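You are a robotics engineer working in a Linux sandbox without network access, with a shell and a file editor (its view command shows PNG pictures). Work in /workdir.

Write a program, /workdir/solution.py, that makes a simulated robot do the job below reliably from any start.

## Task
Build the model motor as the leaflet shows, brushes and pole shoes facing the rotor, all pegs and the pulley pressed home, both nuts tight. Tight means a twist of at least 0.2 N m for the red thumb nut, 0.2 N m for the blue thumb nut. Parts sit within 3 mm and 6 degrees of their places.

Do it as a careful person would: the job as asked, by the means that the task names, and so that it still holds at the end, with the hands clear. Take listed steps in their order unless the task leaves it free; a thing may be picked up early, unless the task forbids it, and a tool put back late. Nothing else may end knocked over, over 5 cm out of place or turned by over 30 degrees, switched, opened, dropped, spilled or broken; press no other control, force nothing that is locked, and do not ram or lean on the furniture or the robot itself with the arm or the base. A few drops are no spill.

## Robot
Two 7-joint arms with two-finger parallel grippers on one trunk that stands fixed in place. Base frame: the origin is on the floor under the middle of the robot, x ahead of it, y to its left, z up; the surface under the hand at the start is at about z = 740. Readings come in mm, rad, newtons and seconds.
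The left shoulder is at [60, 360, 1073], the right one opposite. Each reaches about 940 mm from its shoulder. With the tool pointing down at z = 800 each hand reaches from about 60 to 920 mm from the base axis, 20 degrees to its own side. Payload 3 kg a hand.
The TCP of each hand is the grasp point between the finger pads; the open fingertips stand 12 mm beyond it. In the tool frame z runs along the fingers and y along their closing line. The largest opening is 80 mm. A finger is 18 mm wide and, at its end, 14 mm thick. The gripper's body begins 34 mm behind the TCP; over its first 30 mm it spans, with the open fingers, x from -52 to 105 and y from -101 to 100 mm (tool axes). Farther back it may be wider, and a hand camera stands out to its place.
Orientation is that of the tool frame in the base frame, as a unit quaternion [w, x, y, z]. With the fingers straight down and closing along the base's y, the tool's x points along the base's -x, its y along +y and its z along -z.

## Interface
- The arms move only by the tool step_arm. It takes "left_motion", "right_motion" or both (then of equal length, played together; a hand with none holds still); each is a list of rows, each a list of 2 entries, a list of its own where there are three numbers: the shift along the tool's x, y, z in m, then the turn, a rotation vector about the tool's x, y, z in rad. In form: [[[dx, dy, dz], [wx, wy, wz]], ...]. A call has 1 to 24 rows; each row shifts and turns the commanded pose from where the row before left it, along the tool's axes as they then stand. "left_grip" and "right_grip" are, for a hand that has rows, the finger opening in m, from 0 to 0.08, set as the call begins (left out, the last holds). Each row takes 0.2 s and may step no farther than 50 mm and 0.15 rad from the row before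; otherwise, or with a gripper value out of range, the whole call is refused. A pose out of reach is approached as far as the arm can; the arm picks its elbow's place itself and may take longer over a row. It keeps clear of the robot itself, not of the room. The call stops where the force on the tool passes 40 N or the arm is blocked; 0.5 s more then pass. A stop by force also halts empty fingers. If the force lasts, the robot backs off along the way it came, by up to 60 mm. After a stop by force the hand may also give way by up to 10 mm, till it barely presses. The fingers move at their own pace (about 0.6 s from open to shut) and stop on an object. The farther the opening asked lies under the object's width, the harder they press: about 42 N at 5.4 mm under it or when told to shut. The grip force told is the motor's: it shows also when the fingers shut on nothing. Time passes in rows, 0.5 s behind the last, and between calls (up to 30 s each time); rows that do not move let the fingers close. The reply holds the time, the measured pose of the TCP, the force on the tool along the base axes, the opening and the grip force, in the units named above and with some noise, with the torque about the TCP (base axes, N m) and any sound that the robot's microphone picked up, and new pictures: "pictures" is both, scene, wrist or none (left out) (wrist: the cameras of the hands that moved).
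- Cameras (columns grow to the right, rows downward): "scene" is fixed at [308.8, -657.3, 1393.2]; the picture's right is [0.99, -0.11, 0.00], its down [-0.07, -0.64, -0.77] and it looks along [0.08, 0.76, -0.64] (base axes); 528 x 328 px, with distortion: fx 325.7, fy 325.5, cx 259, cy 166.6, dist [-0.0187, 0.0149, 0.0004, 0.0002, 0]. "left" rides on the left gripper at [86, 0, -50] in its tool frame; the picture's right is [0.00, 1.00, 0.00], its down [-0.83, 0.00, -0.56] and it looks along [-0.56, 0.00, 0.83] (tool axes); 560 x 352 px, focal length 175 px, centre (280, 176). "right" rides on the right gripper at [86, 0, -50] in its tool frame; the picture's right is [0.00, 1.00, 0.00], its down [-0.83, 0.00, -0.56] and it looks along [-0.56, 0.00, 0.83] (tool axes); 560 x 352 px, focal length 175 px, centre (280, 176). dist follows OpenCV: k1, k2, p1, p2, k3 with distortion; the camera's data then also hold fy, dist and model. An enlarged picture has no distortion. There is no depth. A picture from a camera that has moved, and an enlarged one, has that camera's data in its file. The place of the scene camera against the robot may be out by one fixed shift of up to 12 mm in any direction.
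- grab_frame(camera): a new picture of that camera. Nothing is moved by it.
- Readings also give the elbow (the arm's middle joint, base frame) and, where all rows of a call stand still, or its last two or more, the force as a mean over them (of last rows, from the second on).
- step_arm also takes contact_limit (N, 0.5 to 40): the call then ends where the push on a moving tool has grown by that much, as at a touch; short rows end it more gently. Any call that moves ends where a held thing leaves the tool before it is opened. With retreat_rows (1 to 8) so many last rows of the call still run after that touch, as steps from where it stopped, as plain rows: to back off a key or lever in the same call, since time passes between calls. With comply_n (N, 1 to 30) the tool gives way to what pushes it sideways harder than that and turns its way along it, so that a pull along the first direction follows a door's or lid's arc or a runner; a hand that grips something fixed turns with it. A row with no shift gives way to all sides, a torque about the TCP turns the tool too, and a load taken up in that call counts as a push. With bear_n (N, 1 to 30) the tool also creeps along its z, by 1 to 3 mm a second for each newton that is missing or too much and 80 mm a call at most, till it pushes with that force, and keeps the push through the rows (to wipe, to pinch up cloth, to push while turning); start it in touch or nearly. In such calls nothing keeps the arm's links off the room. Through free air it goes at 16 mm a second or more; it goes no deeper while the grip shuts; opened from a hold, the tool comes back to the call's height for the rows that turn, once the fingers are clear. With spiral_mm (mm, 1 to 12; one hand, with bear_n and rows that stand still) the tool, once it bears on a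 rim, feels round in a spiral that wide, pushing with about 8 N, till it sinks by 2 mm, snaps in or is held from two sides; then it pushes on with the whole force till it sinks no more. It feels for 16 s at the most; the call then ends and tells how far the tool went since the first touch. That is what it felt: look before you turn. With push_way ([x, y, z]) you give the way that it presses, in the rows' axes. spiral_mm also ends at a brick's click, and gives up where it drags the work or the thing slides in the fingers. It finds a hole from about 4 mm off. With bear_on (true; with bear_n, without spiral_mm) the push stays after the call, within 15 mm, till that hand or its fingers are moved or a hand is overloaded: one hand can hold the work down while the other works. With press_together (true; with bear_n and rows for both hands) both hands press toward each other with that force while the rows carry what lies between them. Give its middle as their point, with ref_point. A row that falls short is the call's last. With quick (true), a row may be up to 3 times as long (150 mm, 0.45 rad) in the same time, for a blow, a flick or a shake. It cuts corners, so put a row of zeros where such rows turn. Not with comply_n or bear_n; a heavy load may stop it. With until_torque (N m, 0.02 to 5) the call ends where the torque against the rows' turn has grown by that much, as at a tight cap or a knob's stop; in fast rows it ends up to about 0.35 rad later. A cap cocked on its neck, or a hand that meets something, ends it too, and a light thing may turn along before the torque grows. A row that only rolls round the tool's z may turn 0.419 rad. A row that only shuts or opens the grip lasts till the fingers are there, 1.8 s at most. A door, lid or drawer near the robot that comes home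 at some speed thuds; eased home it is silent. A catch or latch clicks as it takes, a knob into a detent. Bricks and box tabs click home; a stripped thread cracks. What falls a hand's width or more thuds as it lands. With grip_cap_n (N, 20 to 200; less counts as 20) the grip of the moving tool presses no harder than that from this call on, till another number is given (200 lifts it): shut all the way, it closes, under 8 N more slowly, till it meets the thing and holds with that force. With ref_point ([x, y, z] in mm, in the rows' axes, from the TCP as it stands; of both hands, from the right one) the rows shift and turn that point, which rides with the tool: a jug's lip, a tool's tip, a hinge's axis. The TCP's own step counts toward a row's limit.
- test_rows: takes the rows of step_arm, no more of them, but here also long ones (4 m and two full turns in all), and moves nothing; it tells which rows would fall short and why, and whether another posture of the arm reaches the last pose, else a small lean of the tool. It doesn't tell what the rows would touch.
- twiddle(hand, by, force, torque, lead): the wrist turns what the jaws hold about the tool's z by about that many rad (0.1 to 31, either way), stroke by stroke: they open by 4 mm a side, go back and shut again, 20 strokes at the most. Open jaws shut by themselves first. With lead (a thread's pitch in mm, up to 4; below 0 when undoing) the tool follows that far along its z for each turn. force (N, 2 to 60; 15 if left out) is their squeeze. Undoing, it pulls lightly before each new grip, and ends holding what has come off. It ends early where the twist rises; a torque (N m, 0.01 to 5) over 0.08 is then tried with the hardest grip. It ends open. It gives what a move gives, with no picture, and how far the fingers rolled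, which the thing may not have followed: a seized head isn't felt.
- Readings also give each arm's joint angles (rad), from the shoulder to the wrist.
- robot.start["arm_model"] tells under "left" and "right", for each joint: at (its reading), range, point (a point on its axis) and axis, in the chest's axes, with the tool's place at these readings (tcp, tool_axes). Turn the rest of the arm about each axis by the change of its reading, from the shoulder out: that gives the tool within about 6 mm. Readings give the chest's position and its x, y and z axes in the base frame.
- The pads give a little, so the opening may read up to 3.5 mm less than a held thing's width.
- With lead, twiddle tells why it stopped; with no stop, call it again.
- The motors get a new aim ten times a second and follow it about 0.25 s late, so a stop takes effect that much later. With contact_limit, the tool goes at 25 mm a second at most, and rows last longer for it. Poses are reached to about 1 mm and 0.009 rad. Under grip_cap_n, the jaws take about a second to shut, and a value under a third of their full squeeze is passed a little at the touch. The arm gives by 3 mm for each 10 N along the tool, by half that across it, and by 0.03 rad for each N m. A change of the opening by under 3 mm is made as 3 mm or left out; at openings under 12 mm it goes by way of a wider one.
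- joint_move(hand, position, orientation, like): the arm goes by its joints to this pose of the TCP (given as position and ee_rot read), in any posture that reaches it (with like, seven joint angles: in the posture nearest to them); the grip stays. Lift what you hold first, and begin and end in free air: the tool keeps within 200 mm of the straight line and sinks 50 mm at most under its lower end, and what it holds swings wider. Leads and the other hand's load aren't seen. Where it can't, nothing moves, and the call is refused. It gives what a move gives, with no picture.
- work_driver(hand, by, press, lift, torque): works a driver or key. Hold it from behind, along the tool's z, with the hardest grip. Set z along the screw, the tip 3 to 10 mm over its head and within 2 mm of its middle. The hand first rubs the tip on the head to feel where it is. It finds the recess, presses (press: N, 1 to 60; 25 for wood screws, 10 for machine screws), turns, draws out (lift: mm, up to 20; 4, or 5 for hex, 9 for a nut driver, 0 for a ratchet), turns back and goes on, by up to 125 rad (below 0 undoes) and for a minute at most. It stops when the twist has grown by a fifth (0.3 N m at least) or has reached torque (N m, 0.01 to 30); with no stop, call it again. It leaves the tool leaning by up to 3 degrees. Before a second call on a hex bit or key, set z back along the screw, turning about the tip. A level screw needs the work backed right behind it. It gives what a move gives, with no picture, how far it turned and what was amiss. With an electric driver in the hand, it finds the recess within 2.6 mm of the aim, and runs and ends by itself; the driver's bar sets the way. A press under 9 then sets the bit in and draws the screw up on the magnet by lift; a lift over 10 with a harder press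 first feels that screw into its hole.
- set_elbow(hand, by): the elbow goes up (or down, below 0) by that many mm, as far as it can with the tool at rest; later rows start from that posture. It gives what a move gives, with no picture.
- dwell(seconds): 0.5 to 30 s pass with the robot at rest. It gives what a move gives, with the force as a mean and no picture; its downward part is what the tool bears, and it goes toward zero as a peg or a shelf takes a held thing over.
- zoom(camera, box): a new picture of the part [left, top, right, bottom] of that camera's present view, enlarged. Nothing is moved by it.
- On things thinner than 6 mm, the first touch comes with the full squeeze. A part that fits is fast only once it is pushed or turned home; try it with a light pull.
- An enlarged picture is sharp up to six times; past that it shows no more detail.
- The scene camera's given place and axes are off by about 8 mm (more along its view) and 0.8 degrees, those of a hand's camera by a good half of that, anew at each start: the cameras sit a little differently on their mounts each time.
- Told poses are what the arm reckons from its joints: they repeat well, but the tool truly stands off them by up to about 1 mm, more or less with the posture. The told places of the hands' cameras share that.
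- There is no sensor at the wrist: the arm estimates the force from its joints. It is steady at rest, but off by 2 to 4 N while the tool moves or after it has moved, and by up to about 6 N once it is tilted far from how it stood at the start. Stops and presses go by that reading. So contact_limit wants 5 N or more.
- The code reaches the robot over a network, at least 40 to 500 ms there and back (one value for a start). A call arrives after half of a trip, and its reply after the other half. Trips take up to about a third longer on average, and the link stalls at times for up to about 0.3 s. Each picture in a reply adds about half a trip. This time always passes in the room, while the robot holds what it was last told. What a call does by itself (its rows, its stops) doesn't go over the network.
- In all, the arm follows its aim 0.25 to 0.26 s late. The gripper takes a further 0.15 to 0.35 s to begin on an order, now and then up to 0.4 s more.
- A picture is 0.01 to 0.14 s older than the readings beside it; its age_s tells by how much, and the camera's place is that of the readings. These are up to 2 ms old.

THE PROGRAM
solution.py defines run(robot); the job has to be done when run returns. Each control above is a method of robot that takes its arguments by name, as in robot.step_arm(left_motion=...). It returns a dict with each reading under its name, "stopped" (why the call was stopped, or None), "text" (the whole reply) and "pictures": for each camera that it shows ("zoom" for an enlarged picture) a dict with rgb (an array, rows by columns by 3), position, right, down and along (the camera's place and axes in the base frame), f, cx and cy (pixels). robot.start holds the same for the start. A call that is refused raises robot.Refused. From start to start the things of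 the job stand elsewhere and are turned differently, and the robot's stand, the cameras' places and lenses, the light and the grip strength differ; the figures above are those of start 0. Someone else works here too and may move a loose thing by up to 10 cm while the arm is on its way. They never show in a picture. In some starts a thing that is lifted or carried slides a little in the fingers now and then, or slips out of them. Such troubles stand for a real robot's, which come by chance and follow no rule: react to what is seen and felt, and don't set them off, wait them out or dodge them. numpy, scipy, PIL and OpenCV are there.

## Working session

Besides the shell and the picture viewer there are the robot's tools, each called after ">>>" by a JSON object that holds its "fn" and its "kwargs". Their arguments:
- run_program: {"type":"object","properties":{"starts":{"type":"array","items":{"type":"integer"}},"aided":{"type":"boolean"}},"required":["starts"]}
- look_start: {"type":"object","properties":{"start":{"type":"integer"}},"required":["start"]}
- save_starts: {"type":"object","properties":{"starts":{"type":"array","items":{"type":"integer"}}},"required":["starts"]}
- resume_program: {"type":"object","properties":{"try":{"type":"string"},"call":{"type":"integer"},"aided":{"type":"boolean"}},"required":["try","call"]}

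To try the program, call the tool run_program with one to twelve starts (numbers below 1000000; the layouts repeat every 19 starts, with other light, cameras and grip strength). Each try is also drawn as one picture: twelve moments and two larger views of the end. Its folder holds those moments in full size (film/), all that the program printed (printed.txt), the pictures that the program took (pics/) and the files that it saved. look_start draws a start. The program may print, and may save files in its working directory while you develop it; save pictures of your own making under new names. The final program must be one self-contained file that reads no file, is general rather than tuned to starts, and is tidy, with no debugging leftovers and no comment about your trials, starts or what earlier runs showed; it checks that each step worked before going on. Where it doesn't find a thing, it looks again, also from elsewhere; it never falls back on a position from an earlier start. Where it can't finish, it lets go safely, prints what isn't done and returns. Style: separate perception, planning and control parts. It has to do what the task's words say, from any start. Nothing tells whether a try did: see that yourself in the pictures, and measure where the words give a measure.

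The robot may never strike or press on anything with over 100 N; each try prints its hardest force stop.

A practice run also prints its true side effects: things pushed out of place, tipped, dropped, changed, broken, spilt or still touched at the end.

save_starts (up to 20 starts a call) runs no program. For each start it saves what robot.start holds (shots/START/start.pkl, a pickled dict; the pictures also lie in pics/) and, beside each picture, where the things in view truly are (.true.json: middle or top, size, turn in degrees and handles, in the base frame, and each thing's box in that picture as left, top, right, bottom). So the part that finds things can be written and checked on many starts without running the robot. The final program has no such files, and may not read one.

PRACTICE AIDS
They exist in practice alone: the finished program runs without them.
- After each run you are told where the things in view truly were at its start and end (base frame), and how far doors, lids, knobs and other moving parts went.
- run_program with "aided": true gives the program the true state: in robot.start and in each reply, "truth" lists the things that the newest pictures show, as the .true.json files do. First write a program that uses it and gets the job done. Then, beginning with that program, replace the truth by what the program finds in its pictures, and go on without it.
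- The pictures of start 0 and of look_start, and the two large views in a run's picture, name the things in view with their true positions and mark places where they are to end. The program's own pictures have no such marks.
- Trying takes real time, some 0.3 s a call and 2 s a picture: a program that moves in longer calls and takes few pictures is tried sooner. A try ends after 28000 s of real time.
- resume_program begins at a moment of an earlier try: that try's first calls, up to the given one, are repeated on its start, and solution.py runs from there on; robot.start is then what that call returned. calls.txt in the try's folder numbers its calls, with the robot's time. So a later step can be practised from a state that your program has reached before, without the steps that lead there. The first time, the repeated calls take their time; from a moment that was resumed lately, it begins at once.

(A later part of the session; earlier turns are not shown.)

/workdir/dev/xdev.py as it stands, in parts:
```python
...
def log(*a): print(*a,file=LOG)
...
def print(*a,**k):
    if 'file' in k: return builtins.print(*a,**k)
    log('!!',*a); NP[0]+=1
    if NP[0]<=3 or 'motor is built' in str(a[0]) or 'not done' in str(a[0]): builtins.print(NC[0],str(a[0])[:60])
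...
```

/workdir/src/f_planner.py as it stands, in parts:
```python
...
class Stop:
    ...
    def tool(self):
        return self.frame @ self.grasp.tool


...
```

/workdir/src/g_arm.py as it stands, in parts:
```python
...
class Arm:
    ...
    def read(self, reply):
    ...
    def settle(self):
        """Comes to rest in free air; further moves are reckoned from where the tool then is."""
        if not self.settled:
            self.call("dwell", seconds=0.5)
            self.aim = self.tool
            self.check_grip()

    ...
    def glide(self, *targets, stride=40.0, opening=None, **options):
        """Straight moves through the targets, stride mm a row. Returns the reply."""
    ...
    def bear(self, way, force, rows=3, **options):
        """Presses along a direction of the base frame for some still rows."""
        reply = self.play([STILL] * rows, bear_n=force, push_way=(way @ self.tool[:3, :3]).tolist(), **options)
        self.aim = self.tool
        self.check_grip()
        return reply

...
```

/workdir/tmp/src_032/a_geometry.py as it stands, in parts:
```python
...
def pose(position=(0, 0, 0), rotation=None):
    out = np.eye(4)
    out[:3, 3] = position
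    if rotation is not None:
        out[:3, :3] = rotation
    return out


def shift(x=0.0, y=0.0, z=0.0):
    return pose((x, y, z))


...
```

View /workdir/tmp/a.png

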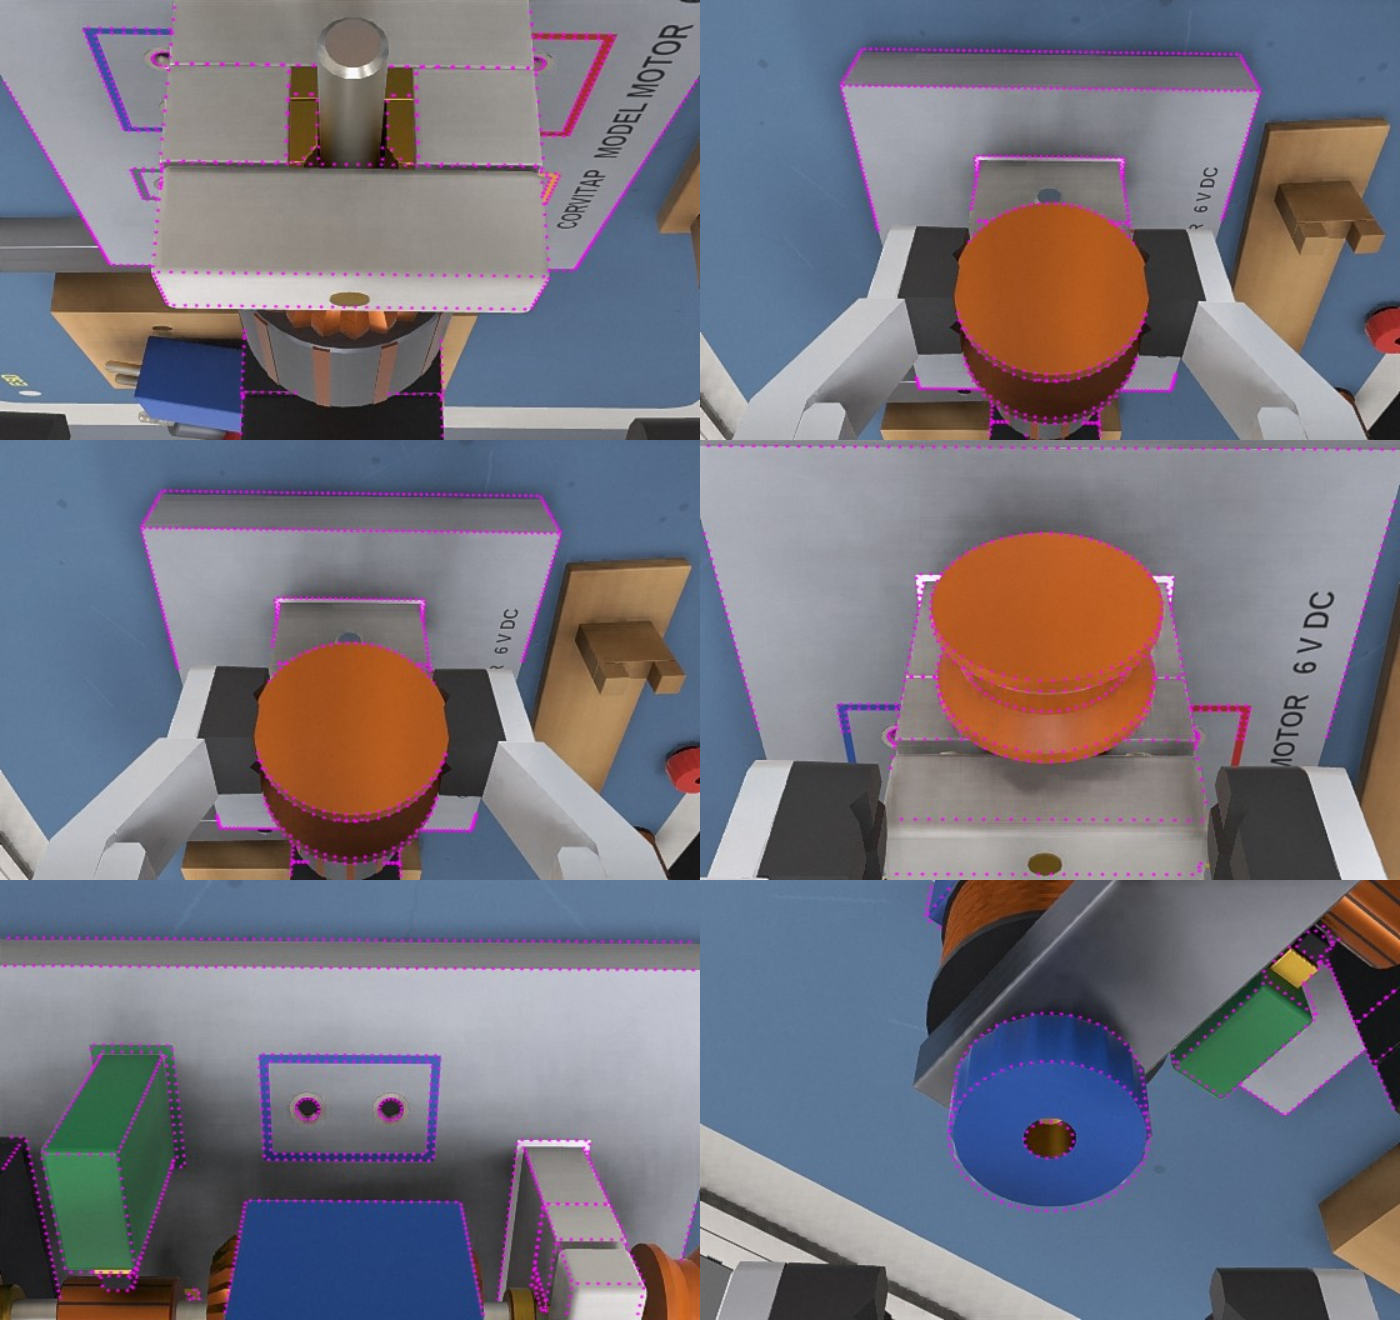

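```bash
cd /workdir; cat > dev/t.py <<'EOF'
import re,glob,sys
for f in sorted(glob.glob('/workdir/runs/03[24]_*/log.txt')):
    L=open(f).read().split('\n'); on=False; base=None
    for i,l in enumerate(L):
        if l.startswith('== '): on=' pulley ' in l
        if not on: continue
        m=re.match(r'\s+motor \d+ \w+ sup (\S+).*\[\s*(\S+)\s+(\S+)\s+(\S+)\s*\]$',l)
        if m: base=[float(x) for x in m.groups()[1:]]
        if 'contact_limi=14' in l:
            print(f.split('/')[-2],base)
            for k in range(i,i+7):
                m=re.match(r'\s+(\d+) \S+ step \w (.*?)\[\s*(\S+)\s+(\S+)\s+(\S+)\s*\] F (\[.*?\]) w \S+(.*)',re.sub(r'push_way=\[.*?\]','',L[k]))
                if not m or 'grip' in m.group(2): break
                p=[float(x) for x in m.groups()[2:5]]
                print('    ',m.group(1),m.group(2)[:14].ljust(14),'dx %.1f in %.1f dz %.1f'%(p[0]-base[0],12+82+(p[1]-base[1]),p[2]-base[2]-35.5),m.group(6),m.group(7)[:50])
EOF
python3 dev/t.py
```

```text
032_start32 [450.57, -50.14, 762.2]
     407 contact_limi=1 dx -0.3 in 1.7 dz 10.2 [ 0.  -3.   0.7]  row 7: TOUCH
     408 bear_n=15  spi dx -1.0 in 13.0 dz 10.9 [-0.1 -1.9  1. ]  row 3: it sank and bears again, or is held from t
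032_start33 [499.97, -99.15, 761.81]
     356 contact_limi=1 dx 0.2 in 1.1 dz 3.3 [ -0.1 -14.2   0.7]  
     357 bear_n=15  spi dx 1.2 in 11.5 dz 3.9 [-0.8 -3.2 -0.5]  row 3: it sank and bears again, or is held from t
     358                dx 1.1 in 12.2 dz 3.8 [ -2.6 -18.4   2.4]  
     359                dx 1.0 in 13.8 dz 3.8 [ -1.5 -21.8   2.9]  
     360                dx 1.1 in 16.2 dz 4.2 [ -3.3 -27.9   4.2]   heard: snap
     361                dx 0.7 in 15.2 dz 4.1 [-1.6 -4.6  0.2]  
032_start34 [449.64, -149.96, 762.39]
     428 contact_limi=1 dx 1.0 in 2.3 dz 0.5 [-0.5  1.3 -0.7]  row 7: TOUCH
     429 bear_n=15  spi dx 0.7 in 12.6 dz 0.8 [ 1.7 -3.   0. ]  row 3: it sank and bears again, or is held from t
     430                dx 0.4 in 13.4 dz 0.4 [  1.8 -16.5   2. ]  
     431                dx 0.2 in 16.0 dz 0.6 [  1.1 -21.9   3.9]   heard: snap
     432                dx 0.5 in 15.6 dz 0.6 [ 0.7 -4.3  1.2]  
032_start35 [600.37, -100.09, 761.9]
     410 contact_limi=1 dx -0.1 in 2.2 dz 3.5 [ -0.1 -11.3   0.8]  
     411 bear_n=15  spi dx 0.5 in 12.5 dz 3.8 [-0.9 -2.5 -0.5]  row 3: it sank and bears again, or is held from t
     412                dx 0.8 in 12.9 dz 3.5 [ -3.8 -15.1   2. ]  
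     413                dx 1.3 in 14.8 dz 3.5 [ -2.5 -20.1   1.6]  
     414                dx 1.7 in 17.0 dz 3.8 [ -3.8 -23.9   1.7]   heard: snap
     415                dx 0.6 in 15.9 dz 3.8 [-0.7 -4.4 -1.2]  
032_start36 [499.97, -150.08, 762.37]
     419 contact_limi=1 dx 1.0 in 1.6 dz -0.5 [  0.4 -12.6   1.6]  
     420 bear_n=15  spi dx 1.1 in 11.2 dz 0.3 [ 2.5 -1.8  3. ]  row 3: it sank and bears again, or is held from t
     421                dx 1.0 in 12.5 dz 0.1 [  1.2 -17.1   4.4]  
     422                dx 0.7 in 14.9 dz 0.3 [  0.7 -22.3   5.1]   heard: snap
     423                dx 0.8 in 14.4 dz 0.3 [ 1.  -5.6  2.9]  
032_start37 [500.12, 50.27, 761.96]
     375 contact_limi=1 dx 0.5 in 1.6 dz 2.7 [ 1.  -0.2 -0.5]  row 8: TOUCH
     376 bear_n=15  spi dx -0.8 in 12.6 dz 4.7 [ 0.  -3.  -2.6]  row 3: it sank and bears again, or is held from t
     377                dx -0.5 in 13.1 dz 4.5 [ -1.4 -16.1   0.6]  
     378                dx -0.0 in 15.5 dz 4.6 [ -1.9 -20.8   3.3]   heard: snap
     379                dx -0.8 in 15.3 dz 4.4 [-1.4 -3.3 -0.1]  
032_start38 [500.0, 50.08, 761.9]
     411 contact_limi=1 dx 0.6 in 1.3 dz 2.7 [ 0.5 -1.7  0.7]  row 8: TOUCH
     412 bear_n=15  spi dx 1.1 in 11.7 dz 3.7 [-1.3 -2.4  0.5]  row 3: it sank and bears again, or is held from t
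     413                dx 1.2 in 12.2 dz 3.7 [ -3.7 -17.4   3.9]  
     414                dx 1.9 in 14.0 dz 3.7 [ -2.7 -22.5   4.8]  
     415                dx 2.1 in 16.4 dz 3.8 [ -2.3 -27.2   4.3]   heard: snap
     416                dx 1.6 in 15.2 dz 3.8 [-0.2 -6.2 -0.2]  
032_start39 [499.16, 49.98, 762.06]
     385 contact_limi=1 dx 0.5 in 2.5 dz 3.3 [-0.7 -3.2  0.2]  row 7: TOUCH
     386 bear_n=15  spi dx 2.0 in 12.8 dz 3.9 [-1.4 -3.5  0.2]  row 3: it sank and bears again, or is held from t
     387                dx 2.1 in 13.6 dz 3.8 [ -3.4 -16.6   3.1]  
     388                dx 2.3 in 15.7 dz 4.0 [ -3.6 -22.3   4.4]   heard: snap
     389                dx 2.0 in 15.2 dz 4.0 [-2.6 -3.6 -0.6]  
032_start41 [499.91, -0.19, 761.96]
     412 contact_limi=1 dx 1.1 in 2.5 dz 2.8 [ -0.8 -12.3   0.4]  
     413 bear_n=15  spi dx 1.4 in 12.2 dz 3.4 [-1.6 -3.3  0.6]  row 3: it sank and bears again, or is held from t
     414                dx 1.6 in 13.1 dz 3.2 [ -5.2 -18.    4.5]  
     415                dx 2.0 in 15.4 dz 3.2 [ -5.4 -23.    4. ]   heard: snap
     416                dx 1.6 in 15.0 dz 3.2 [-2.9 -6.2  0.2]  
034_start42 [450.38, -150.16, 761.81]
     587 contact_limi=1 dx -0.3 in 2.1 dz -1.0 [-0.9  0.3  0.6]  row 8: TOUCH
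     588 bear_n=15  spi dx -0.6 in 4.0 dz 2.6 [-3.5 -9.1 -0.3]   the right tool went since the first touch: [0.2,
     589 contact_limi=9 dx 0.6 in -0.7 dz 0.8 [-0.3  0.1 -0.1]  
     590                dx 0.6 in -1.5 dz 30.3 [-0.5  1.6 -0.6]  
034_start42 [450.21, -149.51, 761.76]
     612 contact_limi=1 dx -0.6 in 2.7 dz -0.4 [ 0.1 -0.9  0.8]  row 7: TOUCH
     613 bear_n=15  spi dx -0.7 in 13.5 dz 0.3 [-1.2 -3.4  1.1]  row 3: it sank and bears again, or is held from t
     614                dx -1.1 in 14.3 dz 0.2 [ -1.3 -16.6   2.5]  
     615                dx -1.1 in 16.7 dz 0.1 [ -2.2 -21.9   1.5]   heard: snap
     616                dx -0.9 in 16.3 dz 0.1 [-2.1 -4.9 -0.5]  
034_start43 [549.97, 49.79, 762.67]
     370 contact_limi=1 dx 0.9 in 2.6 dz 3.5 [ -1.6 -11.2  -0.4]  
     371 bear_n=15  spi dx 1.4 in 12.6 dz 4.2 [-0.8 -5.7 -0.5]  row 3: it sank and bears again, or is held from t
     372                dx 1.7 in 13.7 dz 4.2 [ -4.1 -18.8   3.4]  
     373                dx 2.0 in 15.9 dz 4.0 [ -5.2 -23.4   4. ]   heard: snap
     374                dx 1.7 in 15.5 dz 4.0 [-1.9 -7.7 -0.3]  
034_start44 [549.82, -98.83, 761.2]
     422 contact_limi=1 dx 0.2 in 0.9 dz 0.2 [-0.3 -1.4  1.7]  row 8: TOUCH
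     423 bear_n=15  spi dx -1.0 in 12.1 dz 0.0 [-0.2 -1.8  1. ]  row 3: it sank and bears again, or is held from t
034_start45 [449.61, -50.08, 761.85]
     411 contact_limi=1 dx 0.4 in 2.8 dz 9.9 [ -2.2 -12.4   2.2]  
     412 bear_n=15  spi dx -0.1 in 12.8 dz 10.2 [-0.6 -3.7  1. ]  row 3: it sank and bears again, or is held from t
     413                dx -0.2 in 14.0 dz 9.9 [ -0.7 -19.5   4.5]  
     414                dx -0.3 in 16.0 dz 10.1 [ -2.2 -24.2   5.5]   heard: snap
     415                dx -0.0 in 15.5 dz 10.0 [-1.  -5.7  1.4]  
034_start46 [450.03, -100.63, 761.76]
     429 contact_limi=1 dx 0.2 in 2.8 dz 2.8 [ 0.1 -1.1 -0.4]  row 7: TOUCH
     430 bear_n=15  spi dx -0.0 in 14.7 dz 3.2 [ 0.6 -1.4 -1.6]  row 3: it sank and bears again, or is held from t
034_start47 [449.87, -150.3, 761.6]
     441 contact_limi=1 dx 0.1 in 1.8 dz 3.9 [ 0.1 -1.5 -1.5]  row 8: TOUCH
     442 bear_n=15  spi dx 0.0 in 13.1 dz 4.2 [ 0.3 -2.4 -1.8]  row 3: it sank and bears again, or is held from t
034_start49 [550.34, 50.56, 761.83]
     363 contact_limi=1 dx 0.7 in 1.7 dz 4.6 [ -0.8 -12.    1.7]  
     364 bear_n=15  spi dx 0.9 in 11.7 dz 5.2 [-1.2 -3.9  0. ]  row 3: it sank and bears again, or is held from t
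     365                dx 1.0 in 12.4 dz 4.8 [ -3.5 -17.7   3.7]  
     366                dx 1.5 in 14.8 dz 5.0 [ -4.7 -19.5   4.9]   heard: snap
     367                dx 1.0 in 14.3 dz 5.0 [-0.2 -4.5  1.1]  
034_start50 [450.57, -49.91, 761.99]
     401 contact_limi=1 dx 0.1 in 2.3 dz 6.7 [ 0.8 -1.6 -1.5]  row 8: TOUCH
     402 bear_n=15  spi dx -4.1 in 3.1 dz 10.9 [ 1.7 -2.5 -4.9]  row 3: it sank and bears again, or is held from t
     403 contact_limi=9 dx -0.4 in -4.1 dz 8.2 [-0.2  0.8  0.3]  
     404                dx -0.1 in -4.1 dz 37.8 [-0.3 -0.2  0.7]  
034_start50 [449.21, -49.5, 762.04]
     424 contact_limi=1 dx -1.3 in 1.9 dz 6.0 [  1.5 -12.8   0.9]  
     425 bear_n=15  spi dx -2.0 in 12.8 dz 7.2 [-1.1 -2.1 -0.2]  row 3: it sank and bears again, or is held from t
     426                dx -2.1 in 13.5 dz 7.3 [ -2.6 -17.2   3.3]  
     427                dx -1.8 in 16.3 dz 7.4 [ -2.8 -22.3   5.1]   heard: snap
     428                dx -1.9 in 15.9 dz 7.4 [-2.5 -4.9  1.4]  
034_start53 [449.48, -149.02, 761.72]
     423 contact_limi=1 dx 0.0 in 1.3 dz -0.3 [ 1.5  0.4 -1.3]  row 8: TOUCH
     424 bear_n=15  spi dx 0.3 in 11.4 dz -0.0 [ 0.4 -3.6 -1.4]  row 3: it sank and bears again, or is held from t
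     425                dx 0.0 in 13.1 dz -0.2 [ -0.6 -19.1  -0.6]  
     426                dx -0.6 in 15.8 dz -0.0 [ -0.1 -25.4   1. ]   heard: snap
     427                dx -0.4 in 15.1 dz 0.1 [-0.4 -5.4 -0.9]  
```

```bash
cd /workdir; for r in runs/034_*; do echo $r; grep "  mount" $r/log.txt | sort -k2 -n -r | awk '{print}' | cut -c1-120 | head -12 | awk '!s[$2]++' | head -5; done; grep -h "mount\|find base" runs/034_start48/log.txt | cut -c1-150
```

```text
runs/034_start42
  mount 0.91 [-1.5  3.5 -6.6][ 0.   0.4 -0.7] [ 450.19 -149.95  762.01] -90.0
  mount 0.47 [-1.6  3.4 -6.6][ 0.   0.5 -0.7] [ 450.13 -149.46  761.96] 90.0
  mount 0.43 [-1.3  3.5 -6.6][ 0.   0.4 -0.7] [ 450.16 -133.82  761.96] 90.0
  mount 0.42 [-0.2 -0.9  0.7][ 0.2  0.2 -0.1] [ 449.96 -133.4   761.88] 90.0
  mount 0.40 [-0.2 -1.   0.6][ 0.2  0.2 -0.1] [ 449.86 -169.69  761.95] 90.0
runs/034_start43
  mount 0.93 [ 0.   3.2 14.2][-0.1 -0.3  0.2] [550.23  50.01 762.64] -90.0
  mount 0.89 [2.1 3.2 1.1][-0.2 -0.1 -0.1] [548.8   49.88 762.06] -90.1
  mount 0.46 [-0.3  3.2 14.5][-0.1 -0.2  0.2] [550.28  50.54 762.57] 90.0
  mount 0.45 [1.8 3.2 1. ][-0.2 -0.  -0.1] [548.79  50.3  762.04] 89.9
  mount 0.42 [ 0.   3.3 14.2][-0.1 -0.3  0.2] [550.23  29.95 762.59] 90.0
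runs/034_start44
  mount 0.90 [ 6.  -0.1 -5.4][ 0.3 -0.1  0.5] [ 549.58 -100.21  761.21] -90.0
  mount 0.89 [ 1.  -1.1 -4.2][-0.1 -0.5 -0.2] [ 550.33 -100.12  762.08] -90.0
  mount 0.44 [ 5.8 -0.2 -5.3][ 0.3 -0.   0.4] [549.46 -99.75 761.19] 90.1
  mount 0.43 [ 6.3 -0.1 -5.4][ 0.3 -0.2  0.4] [549.53 -84.   761.16] 90.0
  mount 0.38 [ 7.9  0.  -5.5][ 0.3 -0.7  0.4] [ 549.54 -120.14  761.2 ] 90.0
runs/034_start45
  mount 0.90 [-2.9  0.8 -2.2][-0.2 -0.2 -0.3] [449.84 -49.46 761.6 ] -90.0
  mount 0.83 [ 1.8 -3.6  8.6][-0.3 -0.2  0.1] [449.62 -49.7  761.93] -90.0
  mount 0.46 [-3.1  0.8 -2.2][-0.2 -0.2 -0.3] [449.82 -48.93 761.55] 90.0
  mount 0.45 [ 1.7 -3.5  8.7][-0.3 -0.2  0.2] [449.69 -49.   761.82] 90.0
  mount 0.44 [-2.8  0.8 -2.2][-0.2 -0.2 -0.3] [449.92 -33.23 761.63] 90.0
runs/034_start46
  mount 0.92 [ 2.2 -3.6 -2.8][ 0.6 -0.3 -0.3] [ 450.13 -100.38  761.61] -90.1
  mount 0.86 [-5.4 -3.9 -8.4][-0.4  0.5  0.5] [ 448.86 -100.15  761.63] -90.1
  mount 0.48 [ 1.8 -3.6 -2.7][ 0.6 -0.2 -0.2] [450.15 -99.8  761.55] 89.9
  mount 0.44 [-5.4 -3.8 -8.3][-0.4  0.5  0.5] [448.88 -99.57 761.57] 89.9
  mount 0.40 [-5.5 -3.8 -8.3][-0.4  0.5  0.5] [448.88 -84.06 761.57] 89.9
runs/034_start47
  mount 0.92 [0.4 5.8 0.5][-0.   0.3 -0.1] [ 449.92 -150.64  761.69] -90.1
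  mount 0.46 [ 1.2  0.8 -3.1][ 0.5  0.6 -0.2] [ 450.27 -149.44  761.94] 90.0
  mount 0.45 [0.3 5.8 0.7][ 0.   0.3 -0.1] [ 449.86 -150.    761.65] 89.9
  mount 0.42 [0.6 5.7 0.5][ 0.   0.2 -0.1] [ 449.91 -134.47  761.68] 89.9
  mount 0.39 [ 1.2  0.8 -3.2][ 0.5  0.6 -0.2] [ 450.24 -170.11  761.96] 90.0
runs/034_start48
  mount 0.89 [ 2.4 -7.1 -3.7][-0.2  0.3  0.1] [ 449.68 -100.05  761.76] -90.0
  mount 0.46 [ 2.1 -7.2 -3.6][-0.2  0.4  0.2] [449.69 -99.44 761.74] 90.0
  mount 0.38 [-6.8  3.8 -8.6][-0.1  0.1 -0.1] [ 454.48 -110.15  765.01] -90.1
  mount 0.30 [-4.7  1.3 -3.7][0.  0.2 0.1] [456.6  -91.93 764.56] 89.9
  mount 0.27 [ 2.5 -7.1 -3.7][-0.2  0.3  0.2] [ 449.71 -116.94  761.74] -90.1
runs/034_start49
  mount 0.92 [-3.   0.7 -9.5][0.3 0.3 0.4] [550.21  50.46 761.62] -90.0
  mount 0.91 [5.1 1.5 0.8][-0.2 -0.1  0.1] [549.65  50.51 761.25] -90.0
  mount 0.47 [-3.2  0.6 -9.3][0.3 0.3 0.4] [550.23  50.95 761.6 ] 90.1
  mount 0.46 [4.8 1.5 0.8][-0.2  0.   0.1] [549.64  51.05 761.18] 90.0
  mount 0.44 [-3.   0.8 -9.4][0.3 0.3 0.4] [550.27  66.54 761.6 ] 90.0
runs/034_start50
  mount 0.91 [-3.6  2.3  1.2][-0.1  0.1 -0.1] [450.41 -49.92 762.25] -90.0
  mount 0.45 [-3.7  2.3  1.4][-0.1  0.1 -0. ] [450.33 -49.24 762.2 ] 89.9
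  mount 0.42 [-3.5  2.3  1.2][-0.1  0.  -0.1] [450.46 -33.81 762.25] 90.0
  mount 0.41 [ 3.1  3.7 -0.6][ 0.2 -0.3  0.1] [450.52 -33.98 761.84] 90.0
  mount 0.38 [-3.5  2.3  1.2][-0.1  0.  -0. ] [450.35 -69.98 762.22] 89.9
runs/034_start53
  mount 0.95 [ 1.6 -0.7 -0.9][-0.2  0.4  0.2] [ 449.94 -150.09  762.46] -90.0
  mount 0.91 [-0.1 -7.5 -3.7][-0.3 -0.3 -0.1] [ 449.48 -150.25  761.42] -90.0
  mount 0.46 [-0.4 -7.5 -3.7][-0.3 -0.2 -0.1] [ 449.51 -149.64  761.37] 90.0
  mount 0.42 [ 1.8 -0.7 -0.9][-0.2  0.3  0.2] [ 449.95 -170.14  762.42] 90.0
  mount 0.39 [-0.1 -7.5 -3.8][-0.3 -0.3 -0.1] [ 449.52 -170.35  761.37] 90.0
  find base 0.13 (array([613., 386., 751.]), array([0., 0., 1.]))
  find base 0.15 (array([339., 284., 751.]), array([-0.,  0.,  1.]))
  find base 0.63 (array([ 445., -100.,  751.]), array([-0.,  0.,  1.]))
  find base 0.73 (array([ 447., -100.,  751.]), array([-0.,  0.,  1.]))
  find base 0.21 (array([ 432., -156.,  751.]), array([0., 0., 1.]))
  find base 0.76 (array([ 456., -108.,  751.]), array([ 0., -0.,  1.]))
  find base 0.85 (array([ 456., -105.,  751.]), array([ 0., -0.,  1.]))
  find base 0.86 (array([ 457., -105.,  751.]), array([0., 0., 1.]))
  mount 0.38 [-6.8  3.8 -8.6][-0.1  0.1 -0.1] [ 454.48 -110.15  765.01] -90.1
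  mount 0.21 [-10.   -0.5  -7.7][-0.7  0.1 -0.1] [ 455.56 -112.66  763.25] 89.8
  mount 0.21 [-6.1  1.7 -9.5][-0.1  0.1 -0.2] [452.29 -93.74 764.36] 90.1
  mount 0.13 [ 4.9  4.4 -1.4][-0.1 -0.4 -0.3] [ 457.9  -120.32  762.2 ] 90.0
  mount 0.11 [2.7 1.6 1.5][-0.5 -0.5 -0.6] [ 460.74 -120.12  760.57] -89.9
  mount 0.12 [-5.7 -5.7  1.7][-1.4  0.6  0.9] [457.41 -92.82 759.79] -91.0
  mount 0.89 [ 2.4 -7.1 -3.7][-0.2  0.3  0.1] [ 449.68 -100.05  761.76] -90.0
  mount 0.46 [ 2.1 -7.2 -3.6][-0.2  0.4  0.2] [449.69 -99.44 761.74] 90.0
  mount 0.30 [-4.7  1.3 -3.7][0.  0.2 0.1] [456.6  -91.93 764.56] 89.9
  mount 0.38 [ 2.5 -7.2 -3.7][-0.2  0.3  0.1] [ 449.62 -120.08  761.77] 90.0
  mount 0.27 [ 2.5 -7.1 -3.7][-0.2  0.3  0.2] [ 449.71 -116.94  761.74] -90.1
  mount 0.89 [ 2.4 -7.1 -3.7][-0.2  0.3  0.1] [ 449.68 -100.04  761.76] -90.0
```

```bash
cd /workdir; grep -c REFUSED runs/034_start42/log.txt; sed -n 583,589p runs/034_start42/calls.txt | cut -c1-200; cat > dev/t.py <<'EOF'
import re,glob,sys
for f in sorted(glob.glob('/workdir/runs/03[24]_*/log.txt')):
    L=[l for l in open(f).read().split('\n')]; part=None; t0=0
    out=[]
    for i,l in enumerate(L):
        if l.startswith('== '): part=' '.join(l.split()[2:-2])
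        m=re.match(r' (\d+) (\S+) ',l)
        if m:
            t=float(m.group(2))
            if 'spiral' in l: out.append(f"{part}:{t-t0:.1f}{re.findall(r'touch: (\[.*?\])',l)}")
            t0=t
    print(f.split('/')[-2],*out)
EOF
python3 dev/t.py; cat dev/h1.py; cat dev/build.py
```

```text
6
583 941.5 s dwell
584 941.8 s zoom
585 942.3 s zoom
586 945.2 s step_arm
587 962.6 s step_arm
588 964.4 s step_arm
589 966.4 s step_arm
032_start32 white cap:7.7['[-0.2, -1.7, -4.7]'] pulley:8.3['[-0.3, 11.3, 0.6]']
032_start33 black cap:11.9['[-1.8, 0.7, -3.1]'] pulley:5.3['[0.9, 9.9, 0.8]']
032_start34 pulley:5.6['[-0.3, 10.1, 0.5]'] yellow brush holder:5.2['[-2.7, 0.4, -14.0]']
032_start35 pulley:3.2['[0.5, 10.1, 0.3]']
032_start36 white cap:12.6['[-0.3, 0.6, -4.1]'] pulley:5.2['[0.3, 9.8, 1.0]']
032_start37 black cap:9.7['[-2.4, 0.4, -3.2]'] white cap:7.4['[-0.8, -0.8, -1.9]'] pulley:12.3['[-1.2, 11.1, 1.9]'] first coil:4.1['[0.4, 0.2, -27.9]']
032_start38 rotor:6.2['[-1.1, 1.6, -2.7]'] pulley:6.3['[0.5, 10.1, 1.2]']
032_start39 black cap:8.0['[-0.6, -0.3, -2.0]'] pulley:5.9['[1.3, 10.3, 0.6]']
032_start40
032_start41 pulley:5.2['[0.5, 9.6, 0.6]']
034_start42 pulley:17.4['[0.2, 0.9, 3.4]'] pulley:7.2['[-0.4, 10.4, 0.6]']
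034_start43 black cap:6.4['[0.3, 0.9, -2.4]'] pulley:5.1['[0.2, 10.0, 0.7]']
034_start44 pulley:4.7['[-1.2, 11.1, -0.2]']
034_start45 white cap:7.8['[-0.8, 0.6, -1.1]'] white cap:8.0['[-1.4, 0.1, -0.9]'] pulley:3.2['[-0.9, 10.0, 0.0]'] first coil:5.6['[0.7, -1.6, -28.3]']
034_start46 black cap:4.8['[-0.5, 0.6, -3.8]'] pulley:3.5['[-0.1, 11.7, 0.4]']
034_start47 pulley:4.1['[-0.2, 11.3, 0.6]']
034_start48
034_start49 pulley:5.1['[0.2, 9.9, 0.7]']
034_start50 pulley:7.9['[-4.1, 0.7, 4.1]'] pulley:8.2['[-0.7, 10.6, 1.0]']
034_start53 white cap:9.4['[-0.5, -2.3, -3.4]'] pulley:7.5['[0.3, 10.1, 0.4]'] red pole shoe:17.8['[-1.0, 2.9, -7.6]'] second coil:6.4['[-2.0, 0.1, -28.4]']
def _go():
    sc=job.scene; arm=job.mover.arms['left']; part=sc.parts[3]; pl=job.planner
    g=[x for x in grasps_of(part) if x.width==47.5][0]
    ck=pickle.load(open('/workdir/runs/032_start40/ck_end.pkl','rb'))
    part.frame=None; job.lookout.held=lambda:[]
    log('now',arm.joints,arm.tool)
    # the grasp: tcp [9,0,2]
    best=min((x.moved(t) for x in grasps_of(part) for t in part.twins if x.width==47.5),key=lambda x:np.linalg.norm(x.tool[:3,3]-(9,0,2))+gap(pose(rotation=arm.tool[:3,:3]@x.tool[:3,:3].T),pose(rotation=st['frames'][6][:3,:3]))[1])
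    part.frame=arm.tool@inverse(best.tool); arm.load=Load(part,best,47)
    stops=pl.handover(part,'left',best); gv=stops[0]
    log('goal',gv.joints,gv.tool)
    way=job.mover.route(arm,gv.tool,gv.joints); log('way',way)
    legs=arm.kinematics.legs(arm.joints,way[2]); log('legs',legs)
    def rows(a,b):
        d=inverse(a)@b; return [[(d[:3,3]/1000).tolist(),vector_of(d[:3,:3]).tolist()]]
    r=robot_.test_rows(left_motion=rows(arm.tool,way[1])); log('TEST',{k:v for k,v in r.items() if k!='pictures'})
    for share in (1,.9,.75,.5,.25):
        q=arm.joints+(way[2]-arm.joints)*share; q0=arm.joints.copy(); t0=arm.tool.copy()
        try: arm.swing(arm.kinematics.forward(q)[0],q); log('ok',share,q,arm.joints); break
        except Refusal: log('ref',share,q,arm.kinematics.forward(q)[0][:3,3])
    for k in range(3):
        try: arm.swing(way[1],way[2]); log('ok2',arm.joints); break
        except Refusal:
            log('ref2'); q=(arm.joints+way[2])/2
            try: arm.swing(arm.kinematics.forward(q)[0],q); log('ok half',arm.joints)
            except Refusal: log('ref half',q); break
    r=arm.glide(way[1],stride=20); log('glided',gap(arm.tool,way[1]),arm.joints,r['text'][-300:])
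    raise Halt
robot_=job.mover.arms['left'].robot.r
job.run=_go
import sys,glob,os
"""build.py [upto-letter] [extra files]: concatenates src into solution.py"""
upto=sys.argv[1] if len(sys.argv)>1 else 'z'
s=''.join(open(f).read() for f in sorted(glob.glob('/workdir/src/*.py')) if os.path.basename(f)[0]<=upto)
for f in sys.argv[2:]: s+='\n\n'+open('/workdir/dev/'+f).read()
compile(s,'solution.py','exec')
open('/workdir/solution.py','w').write(s)
print(len(s.splitlines()),'lines')
```

```bash
cd /workdir; cat src/c_vision.py
```

```text
# ======================================================================================
# Perception: pictures, and fitting shapes to them
# ======================================================================================

NOMINAL_MOUNT = frame_from((86, 0, -50), (-0.827, 0, -0.5623), (-0.5623, 0, 0.827))
FINE = np.float32(127)  # Maps of pictures are kept as whole numbers, in so many steps to the unit.


def sample(image, pixels):
    """Bilinear look-up of an image at an array of (column, row)."""
    grid = pixels.astype(np.float32).reshape(len(pixels), -1, 2)
    values = cv2.remap(image, grid, None, cv2.INTER_LINEAR, borderMode=cv2.BORDER_REPLICATE)
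    return values.reshape(pixels.shape[:-1] + image.shape[2:])


class View:
    """One undistorted picture of a hand camera, with what may stand in its way."""

    def __init__(self, picture, tool, mount, hiders=()):
        self.rgb = picture["rgb"]
        self.focal = picture["f"]
        self.centre = np.array([picture["cx"], picture["cy"]]) - 0.5
        self.size = np.array(self.rgb.shape[1::-1])
        self.tool = tool
        self.camera = tool @ mount
        self.hiders = list(hiders)
        smooth = self.smoothed()
        self.slopes = [np.int16(np.rint(cv2.Sobel(smooth, -1, *order, scale=FINE / 8))) for order in ((1, 0), (0, 1))]
        self.grain = max(float(np.median(np.linalg.norm(self.slopes[0][::2, ::2], axis=2))) / FINE, 0.35)

    def smoothed(self):
        return cv2.GaussianBlur(self.rgb.astype(np.float32), (0, 0), 1.0)

    def pixels(self, in_camera):
        return in_camera[..., :2] / np.maximum(in_camera[..., 2:], 1.0) * self.focal + self.centre

    def project(self, points):
        return self.pixels(carry(inverse(self.camera), points))

    def rays(self, pixels):
        flat = (np.asarray(pixels, float) - self.centre) / self.focal
        return np.concatenate([flat, np.ones_like(flat[..., :1])], axis=-1) @ self.camera[:3, :3].T

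    def on_level(self, pixels, height):
        rays, eye = self.rays(pixels), self.camera[:3, 3]
        return eye + rays * (height - eye[2]) / np.minimum(rays[..., 2:], -1e-3)

    def contains(self, pixels, margin=2):
        return np.all((pixels >= margin) & (pixels <= self.size - 1 - margin), axis=-1)

    def shows(self, points, others=()):
        """Which points are in the picture and not behind a known thing."""
        free = self.contains(self.project(points))
        eye = self.camera[:3, 3]
        for shape, frame in [*self.hiders, *others]:
            towards, to_middle = unit(points - eye), carry(frame, shape.middle) - eye
            near = free & (np.linalg.norm(np.cross(towards, to_middle), axis=1) < shape.radius)
            if near.any():
                back = inverse(frame)
                free[near] = ~shape.blocks(carry(back, points[near]), carry(back, eye))
        return free

    def strength(self, contrast):
        """0 to 1: how surely a colour slope is an edge and not grain or shading."""
        return contrast ** 2 / (contrast ** 2 + (1.5 + 3 * self.grain) ** 2)


@dataclass
class Matches:
    """Points of a shape's edges, and the lines in a picture on which they were found."""
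    points: np.ndarray
    normals: np.ndarray
    targets: np.ndarray
    strengths: np.ndarray
    weights: np.ndarray
    scales: np.ndarray
    groups: np.ndarray

    def misfit(self, view, in_camera):
        """Distance of each point from its line, in mm at the thing."""
        return (np.sum(view.pixels(carry(in_camera, self.points)) * self.normals, axis=1) - self.targets) * self.scales


def match_edges(shape, view, in_camera, reach, others=()):
    """Looks across each visible edge, up to reach mm to either side, for the likeliest slope."""
    index = shape.edges_seen_from(inverse(in_camera)[:3, 3])
    index = index[view.shows(carry(view.camera @ in_camera, shape.edge_points[index]), others)]
    if len(index) < 5:
        return None
    points = shape.edge_points[index]
    seen = carry(in_camera, points)
    pixels, scales = view.pixels(seen), seen[:, 2] / view.focal
    along = view.pixels(carry(in_camera, points + 0.1 * shape.edge_tangents[index])) - pixels
    weights = shape.edge_weights[index] * np.minimum(np.linalg.norm(along, axis=1) * scales / 0.1, 1.0)
    along = unit(along)
    normals = along[:, ::-1] * (1, -1)
    span = max(reach / np.median(scales), 2.0)
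    offsets = np.arange(-np.ceil(span) - 1, np.ceil(span) + 2)
    grid = pixels[:, None] + offsets[:, None] * normals[:, None]
    gx, gy = (sum(sample(slope, grid + k * along[:, None]) / FINE for k in (-1.5, 0, 1.5)) / 3 for slope in view.slopes)
    across = np.linalg.norm(gx * normals[:, :1, None] + gy * normals[:, 1:, None], axis=2)
    askew = np.linalg.norm(gx * along[:, :1, None] + gy * along[:, 1:, None], axis=2)
    before, middle, after = across[:, :-2], across[:, 1:-1], across[:, 2:]
    strengths = view.strength(np.maximum(across - askew, 0)[:, 1:-1]) * ((middle >= before) & (middle > after))
    best = np.argmax(strengths * middle ** 0.3 * np.exp(-(offsets[1:-1] / span) ** 2), axis=1)
    rows = np.arange(len(best))
    a, b, c = before[rows, best], middle[rows, best], after[rows, best]
    found = offsets[1:-1][best] + np.clip((a - c) / np.minimum(2 * (a - 2 * b + c), -1e-6), -0.5, 0.5)
    return Matches(points, normals, np.sum(pixels * normals, axis=1) + found, strengths[rows, best], weights, scales,
                   shape.edge_groups[index])


def align(shape, views, in_camera, spread, reaches, others=()):
    """Finds the parameters for which in_camera(parameters, view) lays the shape on its edges.

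    The parameters start at zero and are held to about +- spread; reaches narrows the search round by round.
    """
    spread = np.asarray(spread, float)
    values = np.zeros(len(spread))
    nudges = np.diag(spread * 1e-3)
    for reach in reaches:
        found = [(view, match_edges(shape, view, in_camera(values, view), reach, others)) for view in views]
        found = [(view, matches) for view, matches in found if matches is not None]
        if not found:
            break
        trust = np.concatenate([matches.strengths * matches.weights for _, matches in found])
        noise = np.concatenate([np.maximum(0.35 * reach, 0.7 * matches.scales) for _, matches in found])

        def misfits(parameters):
            return np.concatenate([matches.misfit(view, in_camera(parameters, view)) for view, matches in found])

        errors = misfits(values)
        jacobian = np.column_stack([(misfits(values + nudge) - errors) * 1e3 for nudge in nudges])
        step = np.zeros(len(spread))
        for _ in range(4):
            weights = trust / (1 + ((errors + jacobian @ step) / noise) ** 2) ** 2 / (2 * noise) ** 2
            normal = jacobian.T @ (weights[:, None] * jacobian) + np.eye(len(spread))
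            step = -np.linalg.solve(normal, jacobian.T @ (weights * errors) + values / spread)
        values = values + step * spread
    return values


def strict_mean(values, weights, groups):
    """A mean in which a small group that fails counts for more than its size."""
    sizes = np.bincount(groups, weights)
    means = np.bincount(groups, weights * values) / np.maximum(sizes, 1e-9)
    return np.exp(np.sqrt(sizes) @ np.log(means + 0.1) / max(np.sqrt(sizes).sum(), 1e-9)) - 0.1


def edge_support(shape, views, frame, others=(), tolerance=0.7):
    """How well the pictures bear out the visible edges (0 to 1), and their length in samples."""
    borne, weights, groups = [np.zeros(1)], [np.full(1, 1e-3)], [np.zeros(1, int)]
    for view in views:
        in_camera = inverse(view.camera) @ frame
        matches = match_edges(shape, view, in_camera, 1.2 * tolerance, others)
        if matches is not None:
            close = np.exp(-(matches.misfit(view, in_camera) / np.maximum(tolerance, 1.5 * matches.scales)) ** 2)
            borne.append(matches.strengths * close)
            weights.append(matches.weights)
            groups.append(2 * matches.groups + (np.abs(matches.normals[:, 0]) > 0.707))
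    weights = np.concatenate(weights)
    return strict_mean(np.concatenate(borne), weights, np.concatenate(groups)), weights.sum()


def about_middle(shape, frame, six):
    """The pose moved by a shift and a turn about the shape's middle, both along the outer axes."""
    middle = carry(frame, shape.middle)
    return pose(middle + six[:3], rotation_of(six[3:])) @ pose(-middle) @ frame


def fit_pose(shape, views, frame, spread, reaches=(3, 3, 2, 1.2, 0.8, 0.6), others=()):
    """Refines a pose in the base frame; spread holds three lengths and three angles in degrees."""
    def in_camera(six, view):
        return inverse(view.camera) @ about_middle(shape, frame, six)

    spread = np.r_[spread[:3], np.radians(spread[3:])]
    return about_middle(shape, frame, align(shape, views, in_camera, spread, reaches, others))


def fit_in_jaws(shape, view, others, in_tool, pivot, play, start=(0, 0, 0)):
    """Refines the pose of a held shape in the tool's frame; gives (support, pose).

    The pads leave it free only to slide between them and to swivel about the pivot, by about
    play (mm, degrees). start is such a change to begin from: (along x, along z, degrees).
    """
    begin = pose(pivot) @ shift(start[0], 0, start[1]) @ turn("y", start[2])

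    def changed(six):
        return begin @ twist(six) @ pose(-pivot) @ in_tool

    to_camera = inverse(view.camera) @ view.tool
    spread = [play[0], 0.3, play[0], *np.radians([0.3, play[1], 0.3])]
    reaches = (3, 2, 1.2, 0.8, 0.6) if play[0] > 1 else (1.5, 1, 0.8, 0.6)
    found = changed(align(shape, [view], lambda six, _: to_camera @ changed(six), spread, reaches, others))
    return edge_support(shape, [view], view.tool @ found, others)[0], found


def fit_mount(shape, views, wide_views, frame, mount):
    """Fits a camera's mount together with the pose of a shape that lies flat; gives (support, mount, pose)."""
    def frame_at(values):
        return frame @ twist(np.r_[values[6:9], 0, 0, values[9]])

    def in_camera(values, view):
        return inverse(view.tool @ mount @ twist(values[:6])) @ frame_at(values)

    values = align(shape, views + wide_views, in_camera, [5, 5, 8, 0.01, 0.01, 0.01, 8, 8, 1, 0.02],
                   [12, 12, 8, 8, 5, 5, 3, 3, 2, 1, 0.8, 0.6, 0.6])
    supports = [edge_support(shape, [view], view.camera @ in_camera(values, view))[0] for view in views]
    return np.mean(supports), mount @ twist(values[:6]), frame_at(values)


def bore_is_as_thought(view, frame):
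    """Whether the pulley's face in view is bored or plain as its pose says; the bore shows dark."""
    face = np.sign(carry(inverse(frame), view.camera[:3, 3])[0])
    around = np.array([twin[:3, 1] for twin in round_about("x")])
    middle, rim = (sample(view.smoothed(), view.project(carry(frame, 8 * face * X + np.vstack([r * around for r in radii]))))
                   .sum(axis=-1) for radii in ((1, 2, 3), (8, 11)))
    return (middle.mean() < 0.75 * np.median(rim)) == (face < 0)
```

```bash
cd /workdir; cat > dev/h1.py <<'EOF'
def _go():
    arm=job.mover.arms['right']; arm.aim=arm.tool.copy(); H=arm.aim.copy(); way=np.array([0,1.,0])
    log('H',H[:3,3])
    for dz in (-0.7,0,0.7,1.4):
        for dx in (-1.4,-0.7,0,0.7):
            o=shift(dx,0,dz)
            arm.glide(o@pose(3*way)@H,stride=3)
            arm.glide(o@pose(12*way)@H,stride=2,contact_limit=14)
            log('PROBE',dx,dz,np.round(arm.tool[:3,3]-H[:3,3],1),arm.force)
            arm.glide(o@pose(-2*way)@H,stride=2)
    raise Halt
job.run=_go
EOF
echo "dict(attempts=6,resume='034_start42/ck5',call=586,hook='h1.py')" > dev/cfg.txt; python3 dev/build.py z xdev.py
```

```text
2922 lines
```

>>> {"fn": "resume_program", "kwargs": {"try": "034_start42", "call": 585}}

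```text
start 42: the program ran to its end; ended at 1020 s after 49 calls; force stops 0; side effects: mo black post is still touched; mo black cap is still touched; mo pulley is still touched; picture: runs/035_start42/film.png
truly, at the start (base frame, mm): motor rotor middle [340.0, -127.0, 770.0], turned -176.0 degrees; field coil middle [278.0, 4.0, 753.0], turned 162.0 degrees; field coil middle [355.0, -310.0, 753.0], turned 88.0 degrees; steel bridge middle [509.0, -25.0, 745.0], turned -87.0 degrees; black bearing post middle [310.0, 154.0, 747.0], turned -143.0 degrees; white bearing post middle [580.0, -534.0, 747.0], turned 131.0 degrees; black bearing cap middle [581.0, 122.0, 747.0], turned -177.0 degrees; white bearing cap middle [377.0, -546.0, 747.0], turned 84.0 degrees; orange pulley middle [395.0, -470.0, 762.0], turned -175.0 degrees; yellow brush holder middle [601.0, -26.0, 747.0], turned -143.0 degrees; green brush holder middle [292.0, -378.0, 747.0], turned -10.0 degrees; red pole shoe middle [503.0, 249.0, 755.0], turned 57.0 degrees; blue pole shoe middle [554.0, -82.0, 755.0], turned -16.0 degrees; red thumb nut middle [274.0, -90.0, 747.0], turned 2.0 degrees; blue thumb nut middle [619.0, -354.0, 747.0], turned 67.0 degrees; motor parts holder middle [475.0, 55.0, 750.0], turned -90.0 degrees
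truly, at the end (base frame, mm): field coil middle [278.0, 4.0, 753.0], turned 162.0 degrees; field coil middle [355.0, -310.0, 753.0], turned 88.0 degrees; steel bridge middle [529.0, -24.0, 745.0], turned -87.0 degrees; black bearing post middle [450.0, -74.0, 776.0], turned 90.0 degrees; white bearing post middle [450.0, -207.0, 776.0], turned -90.0 degrees; black bearing cap middle [450.0, -74.0, 806.0], turned -90.0 degrees; white bearing cap middle [450.0, -207.0, 806.0], turned 90.0 degrees; orange pulley middle [451.0, -251.0, 798.0], turned 1.0 degrees; yellow brush holder middle [430.0, 190.0, 747.0], turned 83.0 degrees; green brush holder middle [292.0, -378.0, 747.0], turned -10.0 degrees; red pole shoe middle [503.0, 249.0, 755.0], turned 57.0 degrees; blue pole shoe middle [474.0, 44.0, 773.0], turned -90.0 degrees; red thumb nut middle [274.0, -90.0, 747.0], turned 2.0 degrees; blue thumb nut middle [619.0, -354.0, 747.0], turned 67.0 degrees; motor base middle [450.0, -149.0, 751.0], turned -90.0 degrees; motor parts holder middle [475.0, -355.0, 750.0], turned -90.0 degrees
```

```bash
cd /workdir; grep "PROBE\|^H" runs/035_start42/log.txt
```

```text
H [ 449.3 -249.6  797.6]
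PROBE -1.4 -0.7 [-1.1  6.5 -1.3] [-1.3  0.   0.7]
PROBE -0.7 -0.7 [-0.1  6.9 -1.7] [-1.1 -0.3  1.5]
PROBE 0 -0.7 [ 0.9  6.8 -1.7] [-0.6 -0.5 -1.3]
PROBE 0.7 -0.7 [ 1.8  7.1 -1.8] [-0.4 -2.7  0.9]
PROBE -1.4 0 [-0.6  8.2 -0.5] [ -2.7 -11.3   3. ]
PROBE -0.7 0 [ 0.1  8.  -1.1] [ -0.1 -14.1   2.7]
PROBE 0 0 [ 1.2  8.  -0.9] [ 0.4 -2.2  0.8]
PROBE 0.7 0 [ 1.7  7.  -1. ] [ 0.4 -0.9 -0.8]
PROBE -1.4 0.7 [ 0.   8.2 -0.1] [-0.4 -9.7 -0.3]
PROBE -0.7 0.7 [ 0.5 12.8 -0.1] [ 0.6 -0.4  1.9]
PROBE 0 0.7 [1.2 8.3 0. ] [  2.1 -14.    0.5]
PROBE 0.7 0.7 [ 1.9  8.4 -0.1] [-0.6 -0.4 -0.1]
PROBE -1.4 1.4 [0.2 7.5 0.7] [-0.1 -0.8  0. ]
PROBE -0.7 1.4 [1.  8.5 0.1] [ -0.1 -10.8   0.2]
PROBE 0 1.4 [1.9 8.6 0.1] [  0.2 -10.7   0. ]
PROBE 0.7 1.4 [2.6 8.  0.4] [-0.8  0.1  0.9]
```

```bash
cd /workdir; cat > dev/h1.py <<'EOF'
def _go():
    arm=job.mover.arms['right']; arm.aim=arm.tool.copy(); H=arm.aim.copy(); way=np.array([0,1.,0])
    log('H',H[:3,3])
    rng=np.random.default_rng(0)
    for sp in (2,):
      for k in range(16):
            a=rng.uniform(0,6.28); r=(0.6,1.0,1.4,1.9)[k%4]
            o=shift(0.5+r*np.cos(a)-0.5,0,0.3+r*np.sin(a))
            arm.glide(o@pose(-1*way)@H,stride=3); arm.settle()
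            arm.glide(o@pose(3*way)@H,stride=3)
            arm.glide(o@pose(12*way)@H,stride=2,contact_limit=14)
            p=arm.tool[:3,3]-H[:3,3]; t=robot_.dwell(seconds=.5)['clock']
            rp=arm.bear(way,15,spiral_mm=sp)
            log('PROBE',sp,np.round(p,1),np.round(arm.tool[:3,3]-H[:3,3],1),arm.force,round(rp['clock']-t,1),(rp['stopped'] or '')[:70])
            arm.glide(pose(((H[:3,3]-arm.aim[:3,3])@way-2)*way)@arm.aim,stride=2)
    raise Halt
robot_=job.mover.arms['left'].robot.r
job.run=_go
EOF
python3 dev/build.py z xdev.py
```

```text
2922 lines
```

>>> {"fn": "resume_program", "kwargs": {"try": "034_start42", "call": 585}}

```text
start 42: the program ran to its end; ended at 1202 s after 113 calls; force stops 0; side effects: mo black post is still touched; mo black cap is still touched; mo pulley is still touched; picture: runs/036_start42/film.png
truly, at the start (base frame, mm): motor rotor middle [340.0, -127.0, 770.0], turned -176.0 degrees; field coil middle [278.0, 4.0, 753.0], turned 162.0 degrees; field coil middle [355.0, -310.0, 753.0], turned 88.0 degrees; steel bridge middle [509.0, -25.0, 745.0], turned -87.0 degrees; black bearing post middle [310.0, 154.0, 747.0], turned -143.0 degrees; white bearing post middle [580.0, -534.0, 747.0], turned 131.0 degrees; black bearing cap middle [581.0, 122.0, 747.0], turned -177.0 degrees; white bearing cap middle [377.0, -546.0, 747.0], turned 84.0 degrees; orange pulley middle [395.0, -470.0, 762.0], turned -175.0 degrees; yellow brush holder middle [601.0, -26.0, 747.0], turned -143.0 degrees; green brush holder middle [292.0, -378.0, 747.0], turned -10.0 degrees; red pole shoe middle [503.0, 249.0, 755.0], turned 57.0 degrees; blue pole shoe middle [554.0, -82.0, 755.0], turned -16.0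 degrees; red thumb nut middle [274.0, -90.0, 747.0], turned 2.0 degrees; blue thumb nut middle [619.0, -354.0, 747.0], turned 67.0 degrees; motor parts holder middle [475.0, 55.0, 750.0], turned -90.0 degrees
truly, at the end (base frame, mm): motor rotor middle [449.0, -134.0, 798.0], turned 179.0 degrees; field coil middle [278.0, 4.0, 753.0], turned 162.0 degrees; field coil middle [355.0, -310.0, 753.0], turned 88.0 degrees; steel bridge middle [529.0, -24.0, 745.0], turned -87.0 degrees; black bearing post middle [449.0, -62.0, 776.0], turned 90.0 degrees; white bearing post middle [449.0, -194.0, 776.0], turned -90.0 degrees; black bearing cap middle [449.0, -61.0, 806.0], turned -90.0 degrees; white bearing cap middle [449.0, -194.0, 806.0], turned 90.0 degrees; orange pulley middle [448.0, -250.0, 797.0], turned 2.0 degrees; green brush holder middle [292.0, -378.0, 747.0], turned -10.0 degrees; blue pole shoe middle [474.0, 44.0, 773.0], turned -90.0 degrees; red thumb nut middle [274.0, -90.0, 747.0], turned 2.0 degrees; blue thumb nut middle [619.0, -354.0, 747.0], turned 67.0 degrees; motor base middle [449.0, -136.0, 751.0], turned -90.0 degrees; motor parts holder middle [475.0, -355.0, 750.0], turned -90.0 degrees; motor parts holder middle [475.0, 55.0, 750.0], turned -90.0 degrees
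```

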